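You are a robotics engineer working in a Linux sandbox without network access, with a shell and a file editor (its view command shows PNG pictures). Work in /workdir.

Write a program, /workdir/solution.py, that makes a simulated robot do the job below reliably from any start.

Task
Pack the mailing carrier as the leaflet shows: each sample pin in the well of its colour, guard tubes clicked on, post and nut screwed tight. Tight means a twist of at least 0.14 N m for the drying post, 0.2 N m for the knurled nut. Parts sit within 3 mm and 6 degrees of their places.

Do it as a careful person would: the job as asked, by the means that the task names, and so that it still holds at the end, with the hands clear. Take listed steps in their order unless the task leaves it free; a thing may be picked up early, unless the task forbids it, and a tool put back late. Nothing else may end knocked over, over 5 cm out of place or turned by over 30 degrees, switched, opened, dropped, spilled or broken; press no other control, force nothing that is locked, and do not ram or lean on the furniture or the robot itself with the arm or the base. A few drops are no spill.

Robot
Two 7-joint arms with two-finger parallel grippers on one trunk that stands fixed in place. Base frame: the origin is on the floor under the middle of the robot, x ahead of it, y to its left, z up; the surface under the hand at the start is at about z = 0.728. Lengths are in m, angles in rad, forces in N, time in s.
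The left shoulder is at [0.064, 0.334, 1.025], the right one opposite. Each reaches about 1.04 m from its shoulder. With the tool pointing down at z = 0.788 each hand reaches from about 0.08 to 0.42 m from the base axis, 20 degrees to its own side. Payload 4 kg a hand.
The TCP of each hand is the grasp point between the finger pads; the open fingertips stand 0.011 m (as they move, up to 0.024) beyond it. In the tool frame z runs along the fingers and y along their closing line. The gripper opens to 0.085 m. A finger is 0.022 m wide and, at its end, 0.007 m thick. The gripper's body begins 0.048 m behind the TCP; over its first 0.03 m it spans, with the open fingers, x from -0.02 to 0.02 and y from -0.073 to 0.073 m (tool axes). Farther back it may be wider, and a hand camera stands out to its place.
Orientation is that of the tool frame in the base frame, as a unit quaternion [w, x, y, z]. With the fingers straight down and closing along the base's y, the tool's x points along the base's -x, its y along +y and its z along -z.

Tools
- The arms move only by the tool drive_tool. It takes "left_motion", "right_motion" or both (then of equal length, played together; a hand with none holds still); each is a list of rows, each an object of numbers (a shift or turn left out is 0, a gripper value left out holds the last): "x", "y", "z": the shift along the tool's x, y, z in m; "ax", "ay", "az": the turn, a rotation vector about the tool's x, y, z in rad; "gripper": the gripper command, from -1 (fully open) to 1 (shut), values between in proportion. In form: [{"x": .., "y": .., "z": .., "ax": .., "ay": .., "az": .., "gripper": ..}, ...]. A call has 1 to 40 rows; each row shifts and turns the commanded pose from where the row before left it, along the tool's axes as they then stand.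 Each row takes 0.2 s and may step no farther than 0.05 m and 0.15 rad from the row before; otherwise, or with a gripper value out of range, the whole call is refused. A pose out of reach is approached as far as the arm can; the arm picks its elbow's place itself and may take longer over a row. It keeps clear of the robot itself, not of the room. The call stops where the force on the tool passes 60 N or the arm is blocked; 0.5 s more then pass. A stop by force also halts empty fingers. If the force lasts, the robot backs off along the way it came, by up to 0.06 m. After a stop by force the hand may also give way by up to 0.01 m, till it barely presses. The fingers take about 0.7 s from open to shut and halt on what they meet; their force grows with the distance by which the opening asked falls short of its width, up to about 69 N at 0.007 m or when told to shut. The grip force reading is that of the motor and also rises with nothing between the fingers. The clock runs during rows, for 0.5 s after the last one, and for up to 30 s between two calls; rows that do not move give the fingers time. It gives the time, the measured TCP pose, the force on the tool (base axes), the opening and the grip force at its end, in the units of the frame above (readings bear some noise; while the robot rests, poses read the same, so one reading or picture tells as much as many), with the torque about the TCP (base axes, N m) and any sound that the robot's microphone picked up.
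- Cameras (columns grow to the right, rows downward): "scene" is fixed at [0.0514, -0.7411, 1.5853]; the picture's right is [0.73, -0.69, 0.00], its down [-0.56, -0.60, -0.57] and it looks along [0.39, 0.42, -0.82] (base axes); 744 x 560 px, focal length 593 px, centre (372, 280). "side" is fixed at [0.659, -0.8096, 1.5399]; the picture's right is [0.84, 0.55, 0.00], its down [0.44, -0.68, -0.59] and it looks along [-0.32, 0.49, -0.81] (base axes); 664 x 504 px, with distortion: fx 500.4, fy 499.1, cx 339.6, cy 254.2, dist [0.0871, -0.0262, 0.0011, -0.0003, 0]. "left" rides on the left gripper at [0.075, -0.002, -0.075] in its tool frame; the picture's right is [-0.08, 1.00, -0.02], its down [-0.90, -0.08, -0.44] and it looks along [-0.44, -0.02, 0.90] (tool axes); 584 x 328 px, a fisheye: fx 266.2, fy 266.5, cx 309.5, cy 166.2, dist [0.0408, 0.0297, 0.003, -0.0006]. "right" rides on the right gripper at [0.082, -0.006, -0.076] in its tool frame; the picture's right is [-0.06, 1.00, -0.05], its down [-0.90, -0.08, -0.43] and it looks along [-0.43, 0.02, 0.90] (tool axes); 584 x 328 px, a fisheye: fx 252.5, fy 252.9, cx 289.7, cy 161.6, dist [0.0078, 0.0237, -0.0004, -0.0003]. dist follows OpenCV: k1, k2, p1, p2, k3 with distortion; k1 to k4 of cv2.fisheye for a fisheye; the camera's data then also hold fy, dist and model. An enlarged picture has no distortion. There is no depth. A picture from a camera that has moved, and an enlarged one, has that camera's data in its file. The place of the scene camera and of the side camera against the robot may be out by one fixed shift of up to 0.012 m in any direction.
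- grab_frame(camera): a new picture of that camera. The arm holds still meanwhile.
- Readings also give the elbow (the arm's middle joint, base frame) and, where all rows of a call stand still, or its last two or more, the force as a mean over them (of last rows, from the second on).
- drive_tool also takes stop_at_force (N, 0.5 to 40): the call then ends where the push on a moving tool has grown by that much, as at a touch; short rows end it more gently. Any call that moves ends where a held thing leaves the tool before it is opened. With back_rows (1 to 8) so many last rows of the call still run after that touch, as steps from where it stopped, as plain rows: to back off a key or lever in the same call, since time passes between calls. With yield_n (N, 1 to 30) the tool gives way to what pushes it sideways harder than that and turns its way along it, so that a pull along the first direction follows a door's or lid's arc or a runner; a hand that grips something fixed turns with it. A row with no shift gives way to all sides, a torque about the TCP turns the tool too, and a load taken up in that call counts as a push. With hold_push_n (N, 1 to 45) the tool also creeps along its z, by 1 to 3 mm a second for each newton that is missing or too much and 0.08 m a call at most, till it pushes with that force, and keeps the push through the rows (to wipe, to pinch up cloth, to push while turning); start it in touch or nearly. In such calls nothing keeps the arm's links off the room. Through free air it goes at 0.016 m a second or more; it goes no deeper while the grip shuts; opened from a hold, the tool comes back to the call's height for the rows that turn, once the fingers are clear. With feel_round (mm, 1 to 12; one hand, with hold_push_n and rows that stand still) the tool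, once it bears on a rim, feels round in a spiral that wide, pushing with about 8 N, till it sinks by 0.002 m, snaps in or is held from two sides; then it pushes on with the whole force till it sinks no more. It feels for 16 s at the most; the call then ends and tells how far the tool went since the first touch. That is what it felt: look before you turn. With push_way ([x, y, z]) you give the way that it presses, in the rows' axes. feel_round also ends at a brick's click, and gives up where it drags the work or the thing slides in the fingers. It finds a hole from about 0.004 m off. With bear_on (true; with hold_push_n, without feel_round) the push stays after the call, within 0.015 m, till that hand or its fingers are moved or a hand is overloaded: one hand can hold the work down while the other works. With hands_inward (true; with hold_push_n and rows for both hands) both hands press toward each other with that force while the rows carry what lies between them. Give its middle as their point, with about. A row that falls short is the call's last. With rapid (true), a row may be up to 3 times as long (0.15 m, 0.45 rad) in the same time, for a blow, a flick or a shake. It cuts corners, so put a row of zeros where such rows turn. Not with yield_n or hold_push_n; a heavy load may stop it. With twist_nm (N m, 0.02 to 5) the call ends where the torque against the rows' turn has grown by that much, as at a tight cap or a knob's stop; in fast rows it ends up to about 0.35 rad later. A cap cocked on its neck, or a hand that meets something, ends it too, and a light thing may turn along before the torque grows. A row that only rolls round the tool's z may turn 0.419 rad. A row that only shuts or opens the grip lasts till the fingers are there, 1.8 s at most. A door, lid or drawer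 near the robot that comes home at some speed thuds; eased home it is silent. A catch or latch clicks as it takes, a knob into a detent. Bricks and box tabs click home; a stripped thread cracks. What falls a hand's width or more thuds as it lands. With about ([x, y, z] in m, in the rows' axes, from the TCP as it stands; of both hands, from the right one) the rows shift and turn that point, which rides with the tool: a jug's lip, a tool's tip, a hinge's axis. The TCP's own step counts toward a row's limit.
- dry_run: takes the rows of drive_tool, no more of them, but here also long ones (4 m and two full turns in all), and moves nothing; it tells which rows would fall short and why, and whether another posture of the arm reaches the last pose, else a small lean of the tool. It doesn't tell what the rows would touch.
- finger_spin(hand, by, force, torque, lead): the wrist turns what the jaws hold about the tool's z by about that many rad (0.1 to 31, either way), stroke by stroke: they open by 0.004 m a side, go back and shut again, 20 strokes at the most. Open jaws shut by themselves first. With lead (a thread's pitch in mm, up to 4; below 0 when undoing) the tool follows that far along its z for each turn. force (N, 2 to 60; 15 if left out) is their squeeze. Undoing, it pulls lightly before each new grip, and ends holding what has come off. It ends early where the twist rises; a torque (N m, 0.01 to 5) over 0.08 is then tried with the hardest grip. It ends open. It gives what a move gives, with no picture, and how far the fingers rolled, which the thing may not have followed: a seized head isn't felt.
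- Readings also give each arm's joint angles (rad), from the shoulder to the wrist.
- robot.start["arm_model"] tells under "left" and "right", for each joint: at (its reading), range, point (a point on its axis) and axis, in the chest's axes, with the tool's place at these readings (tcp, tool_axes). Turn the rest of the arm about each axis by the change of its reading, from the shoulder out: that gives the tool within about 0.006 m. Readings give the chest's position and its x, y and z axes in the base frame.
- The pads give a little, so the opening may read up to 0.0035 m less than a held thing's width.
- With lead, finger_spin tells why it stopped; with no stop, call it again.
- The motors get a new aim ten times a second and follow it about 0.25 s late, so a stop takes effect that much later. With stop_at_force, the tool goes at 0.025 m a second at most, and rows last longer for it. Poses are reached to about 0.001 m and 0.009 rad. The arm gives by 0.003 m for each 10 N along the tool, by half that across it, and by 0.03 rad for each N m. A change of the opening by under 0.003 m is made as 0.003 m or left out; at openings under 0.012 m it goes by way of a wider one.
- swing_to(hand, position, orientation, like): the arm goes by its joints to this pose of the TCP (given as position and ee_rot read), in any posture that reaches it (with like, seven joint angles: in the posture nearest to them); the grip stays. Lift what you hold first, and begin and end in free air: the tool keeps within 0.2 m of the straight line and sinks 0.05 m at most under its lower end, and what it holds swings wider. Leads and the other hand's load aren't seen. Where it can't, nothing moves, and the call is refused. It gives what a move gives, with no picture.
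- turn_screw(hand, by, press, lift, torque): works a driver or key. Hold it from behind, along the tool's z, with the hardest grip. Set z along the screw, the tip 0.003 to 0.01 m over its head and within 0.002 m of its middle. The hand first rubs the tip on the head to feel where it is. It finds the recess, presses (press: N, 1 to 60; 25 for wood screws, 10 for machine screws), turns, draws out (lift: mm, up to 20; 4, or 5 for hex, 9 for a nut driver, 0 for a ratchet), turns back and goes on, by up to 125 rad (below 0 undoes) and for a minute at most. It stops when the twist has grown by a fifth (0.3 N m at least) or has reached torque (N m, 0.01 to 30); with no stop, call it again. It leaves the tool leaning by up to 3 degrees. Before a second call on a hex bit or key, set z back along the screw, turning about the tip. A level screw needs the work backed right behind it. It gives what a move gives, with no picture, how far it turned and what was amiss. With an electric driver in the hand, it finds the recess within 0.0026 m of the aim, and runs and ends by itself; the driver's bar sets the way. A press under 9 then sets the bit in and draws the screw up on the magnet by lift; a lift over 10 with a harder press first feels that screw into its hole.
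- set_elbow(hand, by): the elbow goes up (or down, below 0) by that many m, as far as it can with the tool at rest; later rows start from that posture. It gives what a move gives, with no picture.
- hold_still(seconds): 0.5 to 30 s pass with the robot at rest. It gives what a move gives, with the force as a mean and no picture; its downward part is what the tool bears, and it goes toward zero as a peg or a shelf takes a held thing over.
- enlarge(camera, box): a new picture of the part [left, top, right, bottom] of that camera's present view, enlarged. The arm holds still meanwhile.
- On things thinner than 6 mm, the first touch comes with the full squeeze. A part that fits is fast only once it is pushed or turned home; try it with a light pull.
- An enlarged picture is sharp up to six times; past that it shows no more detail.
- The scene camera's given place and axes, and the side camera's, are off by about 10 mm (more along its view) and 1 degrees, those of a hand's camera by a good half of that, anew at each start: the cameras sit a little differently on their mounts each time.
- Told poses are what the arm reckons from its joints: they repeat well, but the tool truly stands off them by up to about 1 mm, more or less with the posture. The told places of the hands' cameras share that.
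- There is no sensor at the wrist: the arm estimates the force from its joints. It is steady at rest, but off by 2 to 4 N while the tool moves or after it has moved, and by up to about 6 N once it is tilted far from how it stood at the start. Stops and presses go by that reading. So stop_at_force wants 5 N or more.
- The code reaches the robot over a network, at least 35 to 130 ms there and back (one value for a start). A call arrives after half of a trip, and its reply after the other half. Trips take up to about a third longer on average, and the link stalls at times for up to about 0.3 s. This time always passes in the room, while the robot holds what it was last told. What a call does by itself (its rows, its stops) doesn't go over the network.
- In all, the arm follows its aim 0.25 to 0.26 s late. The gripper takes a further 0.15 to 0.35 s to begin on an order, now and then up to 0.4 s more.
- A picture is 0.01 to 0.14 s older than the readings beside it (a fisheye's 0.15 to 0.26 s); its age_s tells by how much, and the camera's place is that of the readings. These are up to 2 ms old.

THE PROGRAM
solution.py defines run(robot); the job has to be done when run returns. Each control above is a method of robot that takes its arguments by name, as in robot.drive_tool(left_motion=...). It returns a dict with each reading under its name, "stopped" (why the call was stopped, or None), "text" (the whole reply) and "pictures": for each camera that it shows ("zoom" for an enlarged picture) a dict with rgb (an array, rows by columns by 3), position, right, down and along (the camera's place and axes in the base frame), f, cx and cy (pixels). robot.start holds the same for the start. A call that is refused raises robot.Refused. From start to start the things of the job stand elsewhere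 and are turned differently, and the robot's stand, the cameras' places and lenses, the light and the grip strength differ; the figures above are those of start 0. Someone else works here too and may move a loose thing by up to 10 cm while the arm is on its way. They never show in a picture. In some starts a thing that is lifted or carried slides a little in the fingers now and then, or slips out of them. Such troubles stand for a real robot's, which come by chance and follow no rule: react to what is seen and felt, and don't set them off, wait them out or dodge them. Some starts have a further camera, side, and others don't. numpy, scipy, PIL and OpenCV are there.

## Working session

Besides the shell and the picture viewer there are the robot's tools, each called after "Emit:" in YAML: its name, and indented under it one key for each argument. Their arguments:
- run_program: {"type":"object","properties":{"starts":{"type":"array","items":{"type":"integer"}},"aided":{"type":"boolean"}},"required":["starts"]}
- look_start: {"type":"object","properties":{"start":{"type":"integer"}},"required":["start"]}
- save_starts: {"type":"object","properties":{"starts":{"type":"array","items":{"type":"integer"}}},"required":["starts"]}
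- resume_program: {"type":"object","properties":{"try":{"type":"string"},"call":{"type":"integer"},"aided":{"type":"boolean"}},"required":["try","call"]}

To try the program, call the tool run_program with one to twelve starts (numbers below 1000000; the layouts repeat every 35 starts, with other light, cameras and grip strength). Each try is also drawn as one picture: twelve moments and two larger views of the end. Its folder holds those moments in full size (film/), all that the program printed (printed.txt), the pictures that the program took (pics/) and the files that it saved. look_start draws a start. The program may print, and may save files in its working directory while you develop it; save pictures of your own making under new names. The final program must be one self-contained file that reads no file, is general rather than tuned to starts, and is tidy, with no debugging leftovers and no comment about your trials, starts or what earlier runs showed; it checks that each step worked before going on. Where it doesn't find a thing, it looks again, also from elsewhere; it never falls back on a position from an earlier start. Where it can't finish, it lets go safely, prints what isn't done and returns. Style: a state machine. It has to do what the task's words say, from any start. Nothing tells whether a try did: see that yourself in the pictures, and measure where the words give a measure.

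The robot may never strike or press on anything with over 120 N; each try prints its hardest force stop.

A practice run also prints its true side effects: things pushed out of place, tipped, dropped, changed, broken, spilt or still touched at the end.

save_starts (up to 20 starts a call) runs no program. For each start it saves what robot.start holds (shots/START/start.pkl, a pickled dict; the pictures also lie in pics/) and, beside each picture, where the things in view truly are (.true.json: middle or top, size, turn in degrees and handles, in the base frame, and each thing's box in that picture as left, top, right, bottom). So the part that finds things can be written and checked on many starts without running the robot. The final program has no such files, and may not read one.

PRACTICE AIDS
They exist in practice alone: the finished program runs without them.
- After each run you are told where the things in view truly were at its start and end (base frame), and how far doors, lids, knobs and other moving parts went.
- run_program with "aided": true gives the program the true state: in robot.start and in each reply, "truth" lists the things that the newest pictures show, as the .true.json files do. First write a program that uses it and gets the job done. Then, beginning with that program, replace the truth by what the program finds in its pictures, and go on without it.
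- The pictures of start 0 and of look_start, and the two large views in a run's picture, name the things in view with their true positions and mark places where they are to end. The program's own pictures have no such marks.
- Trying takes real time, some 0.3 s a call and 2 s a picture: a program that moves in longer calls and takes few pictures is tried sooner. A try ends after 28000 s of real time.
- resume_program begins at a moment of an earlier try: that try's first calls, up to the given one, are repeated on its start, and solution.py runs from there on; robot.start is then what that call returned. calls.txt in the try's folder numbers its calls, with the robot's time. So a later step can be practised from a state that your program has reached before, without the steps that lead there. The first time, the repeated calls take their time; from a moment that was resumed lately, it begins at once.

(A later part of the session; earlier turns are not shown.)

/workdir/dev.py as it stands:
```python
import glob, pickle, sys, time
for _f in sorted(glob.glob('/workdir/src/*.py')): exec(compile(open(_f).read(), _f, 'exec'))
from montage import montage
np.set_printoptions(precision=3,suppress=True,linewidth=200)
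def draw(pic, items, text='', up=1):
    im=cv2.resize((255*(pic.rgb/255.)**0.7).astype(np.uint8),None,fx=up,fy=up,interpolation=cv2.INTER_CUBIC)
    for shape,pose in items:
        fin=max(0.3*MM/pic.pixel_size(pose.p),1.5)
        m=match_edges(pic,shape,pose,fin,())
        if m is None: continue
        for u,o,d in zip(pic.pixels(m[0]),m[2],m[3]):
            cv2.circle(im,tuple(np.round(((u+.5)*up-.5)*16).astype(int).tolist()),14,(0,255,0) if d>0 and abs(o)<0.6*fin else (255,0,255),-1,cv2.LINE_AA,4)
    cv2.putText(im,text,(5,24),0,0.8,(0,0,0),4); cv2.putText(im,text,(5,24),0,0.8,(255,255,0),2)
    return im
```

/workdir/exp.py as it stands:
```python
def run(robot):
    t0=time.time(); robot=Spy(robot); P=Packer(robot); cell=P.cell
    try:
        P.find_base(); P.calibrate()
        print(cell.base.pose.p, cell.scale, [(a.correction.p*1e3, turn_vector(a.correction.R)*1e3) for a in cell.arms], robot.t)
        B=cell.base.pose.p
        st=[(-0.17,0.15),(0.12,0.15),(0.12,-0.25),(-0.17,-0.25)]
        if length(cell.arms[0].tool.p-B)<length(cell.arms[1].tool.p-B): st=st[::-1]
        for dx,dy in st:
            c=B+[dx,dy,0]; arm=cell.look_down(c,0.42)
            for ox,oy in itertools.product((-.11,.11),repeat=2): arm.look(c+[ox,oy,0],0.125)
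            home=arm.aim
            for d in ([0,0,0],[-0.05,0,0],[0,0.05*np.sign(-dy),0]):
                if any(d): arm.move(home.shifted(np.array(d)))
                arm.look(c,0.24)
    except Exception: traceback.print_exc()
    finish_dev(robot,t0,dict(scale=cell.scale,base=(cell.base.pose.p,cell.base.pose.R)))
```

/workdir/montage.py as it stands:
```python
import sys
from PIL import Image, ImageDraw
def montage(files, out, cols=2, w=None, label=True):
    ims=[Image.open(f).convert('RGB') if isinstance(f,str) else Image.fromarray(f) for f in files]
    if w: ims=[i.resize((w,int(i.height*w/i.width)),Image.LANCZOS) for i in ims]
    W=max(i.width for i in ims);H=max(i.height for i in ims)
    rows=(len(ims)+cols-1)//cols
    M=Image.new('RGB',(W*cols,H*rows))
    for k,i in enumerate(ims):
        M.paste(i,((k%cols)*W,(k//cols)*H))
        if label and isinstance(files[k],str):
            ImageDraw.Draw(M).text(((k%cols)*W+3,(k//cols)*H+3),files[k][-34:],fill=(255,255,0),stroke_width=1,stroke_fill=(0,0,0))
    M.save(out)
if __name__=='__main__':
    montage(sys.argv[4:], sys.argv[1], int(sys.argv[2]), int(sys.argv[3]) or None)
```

```bash
cd /workdir && ls && wc -l src/*.py hooks.py exp.py dev.py && cat src/10_head.py src/20_shapes.py
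```

```text
dev.py
exp.py
hooks.py
lib0.py
meas.py
montage.py
pics
refine.py
runs
shots
solution.py
src
start0
tmp
truth.py
  111 src/10_head.py
  140 src/20_shapes.py
  159 src/30_vision.py
   54 src/40_search.py
  181 src/50_arm.py
  129 src/60_cell.py
   42 src/70_calib.py
   41 src/90_machine.py
   41 hooks.py
   17 exp.py
   14 dev.py
  929 total
"""Packs the mailing carrier: pins, guard tubes, drying post, cover, washer and nut.

Every part is a solid of revolution, so one edge fitter measures them all: on the table, in the
fingers and on the carrier. The hand cameras are calibrated on the carrier's base, which also gives
the size of the kit and the height of the table. Everything else in the way is mapped by stereo.
The state machine that does the job is the class Packer at the end of this file.
"""
import itertools
from dataclasses import dataclass, field
from functools import cached_property

import cv2
import numpy as np
from scipy.optimize import least_squares, linear_sum_assignment
from scipy.spatial import ConvexHull, cKDTree
from scipy.spatial.transform import Rotation

MM = 1e-3
DEG = np.pi / 180
UP = np.array([0.0, 0.0, 1.0])
ROUGH_TABLE_HEIGHT = 0.73


class Setback(Exception):
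    """A step did not work; the state machine decides what to do about it."""


# ---------------------------------------------------------------------------------------------
# Geometry
# ---------------------------------------------------------------------------------------------

def length(v):
    return np.linalg.norm(v, axis=-1)


def unit(v):
    return v / np.maximum(length(v), 1e-12)[..., None]


def flat(v):
    return v * [1.0, 1.0, 0.0]


def heading(azimuth):
    return np.stack([np.cos(azimuth), np.sin(azimuth), np.zeros_like(azimuth)], axis=-1)


def azimuth_of(v):
    return np.arctan2(v[..., 1], v[..., 0])


def around(count):
    return np.arange(count) * 2 * np.pi / count


def wrapped(angle):
    return (angle + np.pi) % (2 * np.pi) - np.pi


def angle_between(a, b):
    return np.arctan2(length(np.cross(a, b)), a @ b)


def turn(rotation_vector):
    return cv2.Rodrigues(np.asarray(rotation_vector, float))[0]


def turn_vector(matrix):
    return Rotation.from_matrix(matrix).as_rotvec()


def turn_onto(a, b):
    """The smallest rotation that takes the direction a to the direction b."""
    axis = np.cross(a, b)
    if length(axis) < 1e-9:
        axis = np.cross(a, [0.6, 0.8, 0.1])
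    return turn(unit(axis) * angle_between(a, b))


@dataclass(frozen=True, eq=False)
class Pose:
    p: np.ndarray
    R: np.ndarray

    @property
    def axis(self):
        return self.R[:, 2]

    def outward(self, points):
        return points @ self.R.T + self.p

    def inward(self, points):
        return (points - self.p) @ self.R

    def __matmul__(self, other):
        return Pose(self.outward(other.p), self.R @ other.R)

    def inverse(self):
        return Pose(-self.p @ self.R, self.R.T)

    def shifted(self, by):
        return Pose(self.p + by, self.R)

    def turned(self, matrix, about):
        return Pose(about + matrix @ (self.p - about), matrix @ self.R)

    def toward(self, other, share):
        return Pose(self.p + share * (other.p - self.p),
                    self.R @ turn(share * turn_vector(self.R.T @ other.R)))


# ---------------------------------------------------------------------------------------------
# Shapes of the parts and of the hand
# ---------------------------------------------------------------------------------------------

class Lathe:
    """A solid of revolution about z, from (radius, height) corners that run bottom to top."""

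    def __init__(self, outside, bore=(), at=(0, 0, 0), scale=MM):
        self.outside = np.array(outside, float) * scale
        self.bore = np.array(bore, float).reshape(-1, 2) * scale
        self.at = np.array(at, float) * scale
        self.radius = self.outside[:, 0].max()

    def scaled(self, scale):
        return Lathe(self.outside, self.bore, self.at, scale)

    def contains(self, points):
        x, y, z = np.moveaxis(points - self.at, -1, 0)
        r = np.hypot(x, y)
        inside = (r < self.radius) & (z > self.outside[0, 1]) & (z < self.outside[-1, 1])
        r, z = r[inside], z[inside]
        solid = r < np.interp(z, self.outside[:, 1], self.outside[:, 0]) - 0.03 * MM
        if len(self.bore):
            solid &= r > np.interp(z, self.bore[:, 1], self.bore[:, 0]) + 0.03 * MM
        inside[inside] = solid
        return inside

    def edges(self, eye):
        """Points and tangents of the corner circles, and of the flanks as seen from eye."""
        points, tangents = [], []
        for r, z in np.vstack([self.outside, self.bore]):
            if r > 2 * MM:
                angles = around(int(18 * np.sqrt(r / MM)))
                points.append(r * heading(angles) + z * UP)
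                tangents.append(heading(angles + np.pi / 2))
        to_eye = flat(eye - self.at)
        for (r, low), (upper_r, high) in itertools.pairwise(self.outside):
            if r == upper_r and r < length(to_eye) and high - low > 2 * MM:
                heights = np.arange(low + 0.5 * MM, high, 0.8 * MM)
                for side in (-1, 1):
                    foot = r * heading(azimuth_of(to_eye) + side * np.arccos(r / length(to_eye)))
                    points.append(foot + heights[:, None] * UP)
                    tangents.append(np.tile(UP, (len(heights), 1)))
        return np.vstack(points) + self.at, np.vstack(tangents)

    def skin(self):
        """Points all over the outside, a few millimetres apart."""
        step = 3 * MM if self.radius < 20 * MM else 6 * MM
        corners = np.vstack([self.outside, [0.0, self.outside[-1, 1]]])
        rings = [ring for a, b in itertools.pairwise(corners)
                 for ring in np.linspace(a, b, int(length(b - a) / step) + 1, endpoint=False)]
        return np.vstack([r * heading(around(int(6.3 * r / step) + 1)) + z * UP
                          for r, z in rings]) + self.at


class Shape:
    """A part: lathes with parallel axes. Its origin is the middle of its foot."""

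    SIGHT_STEPS = np.geomspace(0.4 * MM, 110 * MM, 26)

    def __init__(self, *lathes):
        self.lathes = lathes
        self.radius = max(lathe.radius for lathe in lathes)
        self.height = max(lathe.outside[-1, 1] + lathe.at[2] for lathe in lathes)
        self.middle = UP * self.height / 2
        self.reach = np.hypot(self.radius, self.height / 2)

    def scaled(self, scale):
        return Shape(*(lathe.scaled(scale) for lathe in self.lathes))

    @cached_property
    def skin(self):
        return np.vstack([lathe.skin() for lathe in self.lathes])

    def hides(self, points, eye):
        sight = points[:, None] + unit(eye - points)[:, None] * self.SIGHT_STEPS[:, None]
        return np.any([lathe.contains(sight) for lathe in self.lathes], axis=(0, 2))

    def edges(self, pose, eye):
        """The edges that show from eye when the shape stands at pose."""
        eye = pose.inward(eye)
        points, tangents = map(np.vstack, zip(*(lathe.edges(eye) for lathe in self.lathes)))
        shown = ~self.hides(points, eye)
        return pose.outward(points[shown]), tangents[shown] @ pose.R.T

    def resting(self, axis, spot):
        """The pose with that axis whose middle is over spot and whose lowest point is level with it."""
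        R = turn_onto(UP, axis)
        return Pose(spot - flat(R @ self.middle) - UP * (self.skin @ R[2]).min(), R)


WELL_CIRCLE, WELL_FLOOR, WELL_TOP = 45.0, 19.7, 29.5

SHAPES = {
    "base": Shape(
        Lathe([(69.95, 1.1), (69.95, 14.7), (60.9, 14.7), (60.9, 18.2), (59.5, WELL_FLOOR),
               (3.7, WELL_FLOOR), (3.7, 31.1), (2.8, 32.5)]),
        *(Lathe([(12.62, WELL_FLOOR), (12.62, WELL_TOP)],
                bore=[(7.74, WELL_FLOOR), (7.74, 28.5), (8.86, WELL_TOP)],
                at=WELL_CIRCLE * heading(angle)) for angle in around(6))),
    "pin": Shape(Lathe([(6.6, 0), (7.55, 1), (7.55, 9.85), (11.25, 9.85), (11.25, 19.7), (7.97, 19.7),
                        (7.97, 25.4), (6.85, 26.5), (1.5, 26.5), (1.5, 32), (0.56, 32), (0.56, 45)])),
    "tube": Shape(Lathe([(11.2, 0), (11.2, 28.2), (11.2, 32.55), (10.23, 33.5)])),
    "post": Shape(Lathe([(12.14, 0), (12.14, 15.1), (12.14, 51.1), (12.14, 70.4), (3.7, 70.4),
                         (3.7, 107.7), (2.8, 108.9)])),
    "cover": Shape(Lathe([(64.4, 0), (64.4, 76.9), (17.5, 76.9), (17.5, 92.6)],
                         bore=[(4.4, 76.9), (4.4, 92.6)])),
    "washer": Shape(Lathe([(13.03, 0), (13.03, 8.35)],
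                          bore=[(5.15, 0), (4.16, 0.8), (4.16, 7.55), (5.15, 8.35)])),
    "nut": Shape(Lathe([(9, 0), (9, 6), (13.9, 6), (13.9, 20)], bore=[(4.1, 0), (4.1, 20)])),
}


def fingertip(opening):
    """How far the fingertips stand beyond the TCP; the fingers swing on links."""
    return np.sqrt(0.05715 ** 2 - (opening / 2 - 0.0055) ** 2) - 0.033


def hand_boxes(opening, camera):
    """Boxes (low corner, high corner) in the tool frame that enclose the hand. Pads come first."""
    half, tip = opening / 2 / MM, fingertip(opening) / MM
    finger = [((-11, 0, -38), (11, 7.5, 0)), ((-8, 7.5, -42), (8, 14, -6.5)),
              ((-15, 0, -62), (15, 33, -40)), ((-19, 0, -82), (19, 42, -58))]
    one = np.array(finger) + [0, half, tip]
    both = np.stack([one, np.sort(one * [1, -1, 1], axis=1)], axis=1).reshape(-1, 2, 3)
    body = [((-20, -72, -105), (20, 72, -48)), ((-39, -39, -170), (39, 39, -103)),
            ((-47, -47, -360), (47, 47, -170)), ((-58, -20, -125), (-32, 20, -85)),
            ((38, -48, -172), (88, 48, -138)), camera / MM + [(-22, -19, -40), (22, 19, 5)]]
    return np.vstack([both, body]) * MM


def box_gaps(points, boxes):
    """For each box, the distance to the nearest of the points."""
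    if not len(points):
        return np.full(len(boxes), np.inf)
    points, boxes = points.astype(np.float32).T[None], boxes.astype(np.float32)[..., None]
    beyond = np.maximum(np.maximum(boxes[:, 0] - points, points - boxes[:, 1]), 0)
    return np.sqrt((beyond * beyond).sum(axis=1).min(axis=1))
```

```bash
cd /workdir && cat src/30_vision.py src/40_search.py src/70_calib.py src/90_machine.py
```

```text
# ---------------------------------------------------------------------------------------------
# Measuring in pictures
# ---------------------------------------------------------------------------------------------

def camera_pose(data):
    axes = np.column_stack([data["right"], data["down"], data["along"]])
    return Pose(np.array(data["position"], float), Rotation.from_matrix(axes).as_matrix())


def lens_pixels(data, rays):
    """Where directions in a camera's own axes fall in its picture."""
    x, y, z = np.moveaxis(rays, -1, 0)
    if data.get("model") == "fisheye":
        across = np.maximum(np.hypot(x, y), 1e-12)
        angle = np.arctan2(across, z)
        gain = angle * np.polyval([*data["dist"][::-1], 1.0], angle ** 2) / across
    else:
        gain = 1 / np.maximum(z, 1e-6)
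        if data.get("model") == "radial":
            squared = np.minimum((x * x + y * y) * gain ** 2, 1.0)
            gain = gain * (1 + data["dist"][0] * squared + data["dist"][1] * squared ** 2)
    return np.stack([x * gain * data["f"] + data["cx"] - 0.5,
                     y * gain * data.get("fy", data["f"]) + data["cy"] - 0.5], axis=-1)


def sample(image, pixels):
    return cv2.remap(image, pixels.astype(np.float32), None, cv2.INTER_LINEAR,
                     borderMode=cv2.BORDER_REPLICATE)


class Picture:
    """A picture with the pose of its camera and, for a hand's camera, the hand that blocks the view."""

    def __init__(self, data, camera, tool=None, boxes=()):
        self.data, self.camera, self.tool, self.boxes = data, camera, tool, boxes
        self.rgb = np.ascontiguousarray(data["rgb"])
        self.size = np.array(self.rgb.shape[1::-1])

    @cached_property
    def smooth(self):
        return cv2.GaussianBlur(self.rgb.astype(np.float32), (0, 0), 0.8)

    @cached_property
    def grain(self):
        """The step between neighbouring pixels that noise alone makes."""
        return max(float(np.median(length(np.diff(self.smooth[::4], axis=1)))), 0.3)

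    def pixels(self, points):
        return lens_pixels(self.data, self.camera.inward(points))

    def rays(self, pixels):
        """Directions of pixels of a picture without distortion."""
        xy = (pixels + 0.5 - [self.data["cx"], self.data["cy"]]) / self.data["f"]
        return np.concatenate([xy, np.ones_like(xy[..., :1])], axis=-1) @ self.camera.R.T

    def on_level(self, pixels, height):
        rays = self.rays(pixels)
        return self.camera.p + rays * ((height - self.camera.p[2]) / rays[..., 2])[..., None]

    def pixel_size(self, point):
        return self.camera.inward(point)[2] / self.data["f"]

    def shows(self, points, margin=3):
        """Whether points lie in the picture and are not behind the hand."""
        pixels = self.pixels(points)
        shown = ((pixels > margin) & (pixels < self.size - 1 - margin)).all(axis=-1)
        if len(self.boxes):
            eye = self.tool.inward(self.camera.p)
            sight = self.tool.inward(points) - eye + 1e-12
            for low, high in self.boxes:
                a, b = (low - eye) / sight, (high - eye) / sight
                enter, leave = np.minimum(a, b).max(axis=-1), np.maximum(a, b).min(axis=-1)
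                shown &= (enter > leave) | (enter > 1) | (leave < 0)
        return shown

    def colour_at(self, points):
        shown = points[self.shows(points)]
        if not len(shown):
            return None
        return np.median(sample(self.smooth, self.pixels(shown)[None])[0], axis=0)

    def plan_view(self, centre, half, cell):
        """The picture laid on the level plane through centre: rows run along y, columns along x."""
        steps = np.arange(-round(half / cell), round(half / cell) + 1) * cell
        points = centre + np.stack([*np.meshgrid(steps, steps), np.zeros((len(steps),) * 2)], -1)
        blur = 0.45 * cell / self.pixel_size(centre)
        image = cv2.GaussianBlur(self.smooth, (0, 0), blur) if blur > 0.8 else self.smooth
        return sample(image, self.pixels(points)), points

    def nearest_edges(self, pixels, normals, window):
        """For each pixel, how far along its normal the likeliest edge lies, and how distinct it is."""
        steps = np.linspace(-1, 1, 2 * int(2 * window + 3) + 1) * int(2 * window + 3) / 2
        line = pixels[:, None] + normals[:, None] * steps[:, None]
        aside = (normals[:, ::-1] * [1.5, -1.5])[:, None]
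        left, middle, right = (sample(self.smooth, line + k * aside) for k in (-1, 0, 1))
        profile = (left + middle + right) / 3
        slope = length(profile[:, 2:] - profile[:, :-2])
        skew = length(right - left)[:, 2:-2] / 3
        before, here, after = slope[:, :-2], slope[:, 1:-1], slope[:, 2:]
        peak = (here > before) & (here >= after) & (here > 1.6 * self.grain) & (here > 2 * skew)
        distinct = peak * here / (here + 3 * self.grain)
        best = np.argmax(distinct * np.exp(-(steps[2:-2] / window) ** 2), axis=1)
        at = np.arange(len(pixels)), best
        bend = np.minimum(before[at] - 2 * here[at] + after[at], -1e-6)
        return steps[2:-2][best] + np.clip(0.25 * (before[at] - after[at]) / bend, -1, 1), distinct[at]


@dataclass
class Fit:
    pose: Pose
    support: float
    shown: float


def match_edges(picture, shape, pose, window, screens):
    """The shape's edges that should show, and how far (in pixels) the picture's lie from them."""
    points, tangents = shape.edges(pose, picture.camera.p)
    shown = picture.shows(points)
    for screen, screen_pose in screens:
        shown &= ~screen.hides(screen_pose.inward(points), screen_pose.inward(picture.camera.p))
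    if shown.sum() < 20:
        return None
    points, tangents = points[shown], tangents[shown]
    pixels = picture.pixels(points)
    normals = unit(picture.pixels(points + 1e-5 * tangents) - pixels)[:, ::-1] * [1, -1]
    offsets, distinct = picture.nearest_edges(pixels, normals, window)
    slopes = np.stack([((picture.pixels(points + 1e-5 * way) - pixels) * normals).sum(axis=1) / 1e-5
                       for way in np.eye(3)], axis=1)
    return points, slopes, offsets, distinct, shown.mean()


def fit_pose(picture, shape, guess, play, axes=np.eye(3), search=2.5 * MM, screens=()):
    """Moves the shape from guess until its edges lie on the picture's.

    play holds how far it may plausibly be shifted along, and turned about, the three axes.
    screens are (shape, pose) pairs of things that may stand in front of it.
    """
    pose, moved, firmness = guess, np.zeros(6), np.diag(1 / np.square(play))
    pixel = picture.pixel_size(guess.outward(shape.middle))
    if pixel <= 0:
        return Fit(guess, 0.0, 0.0)
    finest = max(0.3 * MM / pixel, 1.5)
    for window in [*np.geomspace(max(search / pixel, finest), finest, 6), finest]:
        matched = match_edges(picture, shape, pose, window, screens)
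        if matched is None:
            return Fit(guess, 0.0, 0.0)
        points, slopes, offsets, distinct, shown = matched
        middle = pose.outward(shape.middle)
        jacobian = np.hstack([slopes @ axes, np.cross(points - middle, slopes) @ axes])
        misses = offsets
        for spread in np.linspace(0.7, 0.25, 5) * window:
            weighted = jacobian.T * distinct ** 2 / (spread ** 2 + misses ** 2) / 8
            step = np.linalg.solve(weighted @ jacobian + firmness, weighted @ offsets - firmness @ moved)
            misses = offsets - jacobian @ step
        pose = pose.turned(turn(axes @ step[3:]), middle).shifted(axes @ step[:3])
        moved += step
    return Fit(pose, float(np.mean((distinct > 0) & (np.abs(misses) < 0.6 * finest))), float(shown))


# ---------------------------------------------------------------------------------------------
# Finding things in pictures
# ---------------------------------------------------------------------------------------------

HUES = {"red": 2.0, "orange": 22.0, "yellow": 46.0, "green": 130.0, "blue": 222.0, "purple": 280.0}


def hue_of(rgb):
    return float(cv2.cvtColor(np.float32([[rgb]]) / 255, cv2.COLOR_RGB2HSV)[0, 0, 0])


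def hue_gap(a, b):
    return np.abs((np.subtract(a, b) + 180) % 360 - 180)


def colour_patches(picture):
    """The middles (pixels) and areas of the strongly coloured patches."""
    balance = np.median(picture.smooth.reshape(-1, 3)[::7], axis=0) + 1
    hsv = cv2.cvtColor(picture.smooth / 255 * np.sqrt(balance.mean() / balance), cv2.COLOR_RGB2HSV)
    vivid = ((hsv[..., 1] > 0.4) & (hsv[..., 1] * hsv[..., 2] > 0.08)).astype(np.uint8)
    vivid = cv2.morphologyEx(vivid, cv2.MORPH_OPEN, np.ones((2, 2), np.uint8))
    _, _, stats, _ = cv2.connectedComponentsWithStats(vivid)
    return stats[1:, :2] + stats[1:, 2:4] / 2 - 1, stats[1:, 4]


def coloured_spots(picture, height):
    """Where, on the level of that height, part-sized coloured patches lie."""
    pixels, areas = colour_patches(picture)
    spots = picture.on_level(pixels, height)
    sizes = np.sqrt(areas) * picture.camera.inward(spots)[:, 2] / picture.data["f"]
    return spots[(sizes > 11 * MM) & (sizes < 60 * MM)]


def spot_base(picture, shape, table):
    """Finds the empty base by its ring of six coloured wells."""
    spots = flat(coloured_spots(picture, table + 25 * MM))
    rings = []
    for a, b in itertools.combinations(spots, 2):
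        if abs(length(a - b) / (2 * WELL_CIRCLE * MM) - 1) < 0.17:
            yaw = azimuth_of(a - b)
            wells = (a + b) / 2 + length(a - b) / 2 * heading(yaw + around(6))
            misses = length(wells[:, None] - spots).min(axis=1)
            if (misses < 6 * MM).sum() >= 4:
                rings.append((np.minimum(misses, 6 * MM).sum(), (a + b) / 2, yaw, length(a - b) / 2))
    fits = []
    for _, centre, yaw, radius in sorted(rings, key=lambda ring: ring[0])[:6]:
        sight = centre + UP * (table + 25 * MM) - picture.camera.p
        foot = picture.camera.p + sight * length(shape.lathes[1].at) / radius - UP * 25 * MM
        fits.append(fit_pose(picture, shape, Pose(foot, turn(UP * yaw)), [0.02] * 3 + [0.02, 0.02, 0.1]))
        if fits[-1].support > 0.7:
            break
    return max((fit for fit in fits if fit.support > 0.55), key=lambda fit: fit.support, default=None)


# ---------------------------------------------------------------------------------------------
# Calibration on the base
# ---------------------------------------------------------------------------------------------

def telling_views(arm, point, poses, count):
    """Picks the poses that together tell most about the camera's mount and the kit's size."""
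    def information(pose):
        camera = pose @ arm.mount
        sight = point - camera.p
        slopes = np.hstack([camera.R * 5 * MM, np.cross(camera.R.T, sight).T * 0.003,
                            np.eye(3) * 0.02, sight[:, None] * 0.02]) / (0.3 * MM)
        return slopes.T @ slopes

    left, known, chosen = {pose: information(pose) for pose in poses}, np.eye(10), []
    while left and len(chosen) < count:
        chosen.append(max(left, key=lambda pose: np.linalg.slogdet(known + left[pose])[1]))
        known = known + left.pop(chosen[-1])
    return sorted(chosen, key=lambda pose: arm.chain.posture(pose)[6], reverse=bool(arm.joints[6] > 0))


def solve_mounts(sightings, guess):
    """Finds the corrections of both cameras, the base's pose and the factor on the kit's size.

    sightings holds, for each arm, pairs of the told camera pose and the base's pose seen from it.
    """
    def unpack(x):
        corrections = [Pose(row[:3], turn(row[3:])) for row in x[:12].reshape(2, 6)]
        yaw = azimuth_of(guess.R[:, 0]) + x[15]
        return corrections, Pose(guess.p + x[12:15], turn(UP * yaw)), 1 + x[16]

    def misses(x):
        corrections, base, factor = unpack(x)
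        rows = [x[:12] / np.tile(np.repeat([6 * MM, 0.01], 3), 2), x[17:] / (0.4 * MM)]
        for pairs, correction, offset in zip(sightings, corrections, (x[17:], -x[17:])):
            for told, seen in pairs:
                found = told @ correction @ Pose(seen.p * factor, seen.R)
                rows += [(found.p - base.p - offset) / (0.25 * MM), turn_vector(found.R @ base.R.T) / 0.0015]
        return np.concatenate(rows)

    return unpack(least_squares(misses, np.zeros(20), loss="soft_l1", f_scale=2.0, x_scale=1e-3).x)


class Packer:
    def __init__(self, robot):
        self.cell = Cell(robot)

    def find_base(self):
        cell = self.cell
        between = flat(np.mean([arm.tool.p for arm in cell.arms], axis=0)) + [0.08, 0, cell.table]
        for offset in ((0, 0, 0), (0, -0.22, 0), (0, 0.22, 0), (0.15, 0, 0), (-0.18, 0, 0)):
            arm = cell.look_down(between + offset, 0.42)
            fit = spot_base(arm.look(between + offset, 0.21), cell.shapes["base"], cell.table)
            if fit:
                cell.base = Part("base", fit.pose)
                cell.parts = [cell.base]
                cell.clutter = cell.unknown_ground()
                return self.calibrate
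        raise Setback("the carrier base was not found")

    def calibrate(self):
        cell = self.cell
        shape, guess = cell.shapes["base"], cell.base.pose
        middle = guess.outward(shape.middle)
        sightings = {arm: [] for arm in cell.arms}
        for arm in sorted(cell.arms, key=lambda arm: length(arm.tool.p - middle)):
            poses = cell.viewpoints(arm, middle, (-20, 0, 20, 40), (0.23, 0.3, 0.4), (-0.3, 0.3))
            for pose in telling_views(arm, middle, poses, 7):
                cell.travel(arm, pose)
                picture = arm.look(middle, 0.085)
                fit = spot_base(picture, shape, guess.p[2])
                if fit:
                    sixths = np.round(azimuth_of((fit.pose.R.T @ guess.R)[:, 0]) / (60 * DEG))
                    seen = picture.camera.inverse() @ fit.pose @ Pose(np.zeros(3), turn(UP * sixths * 60 * DEG))
                    sightings[arm].append((camera_pose(picture.data), seen))
            if len(sightings[arm]) < 4:
                raise Setback("the base could not be measured from enough sides")
        corrections, cell.base.pose, factor = solve_mounts(list(sightings.values()), guess)
        for arm, correction in zip(cell.arms, corrections):
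            arm.correction = correction
        cell.scale, cell.table = cell.scale * factor, cell.base.pose.p[2]
        cell.shapes = {kind: shape.scaled(cell.scale) for kind, shape in SHAPES.items()}
```

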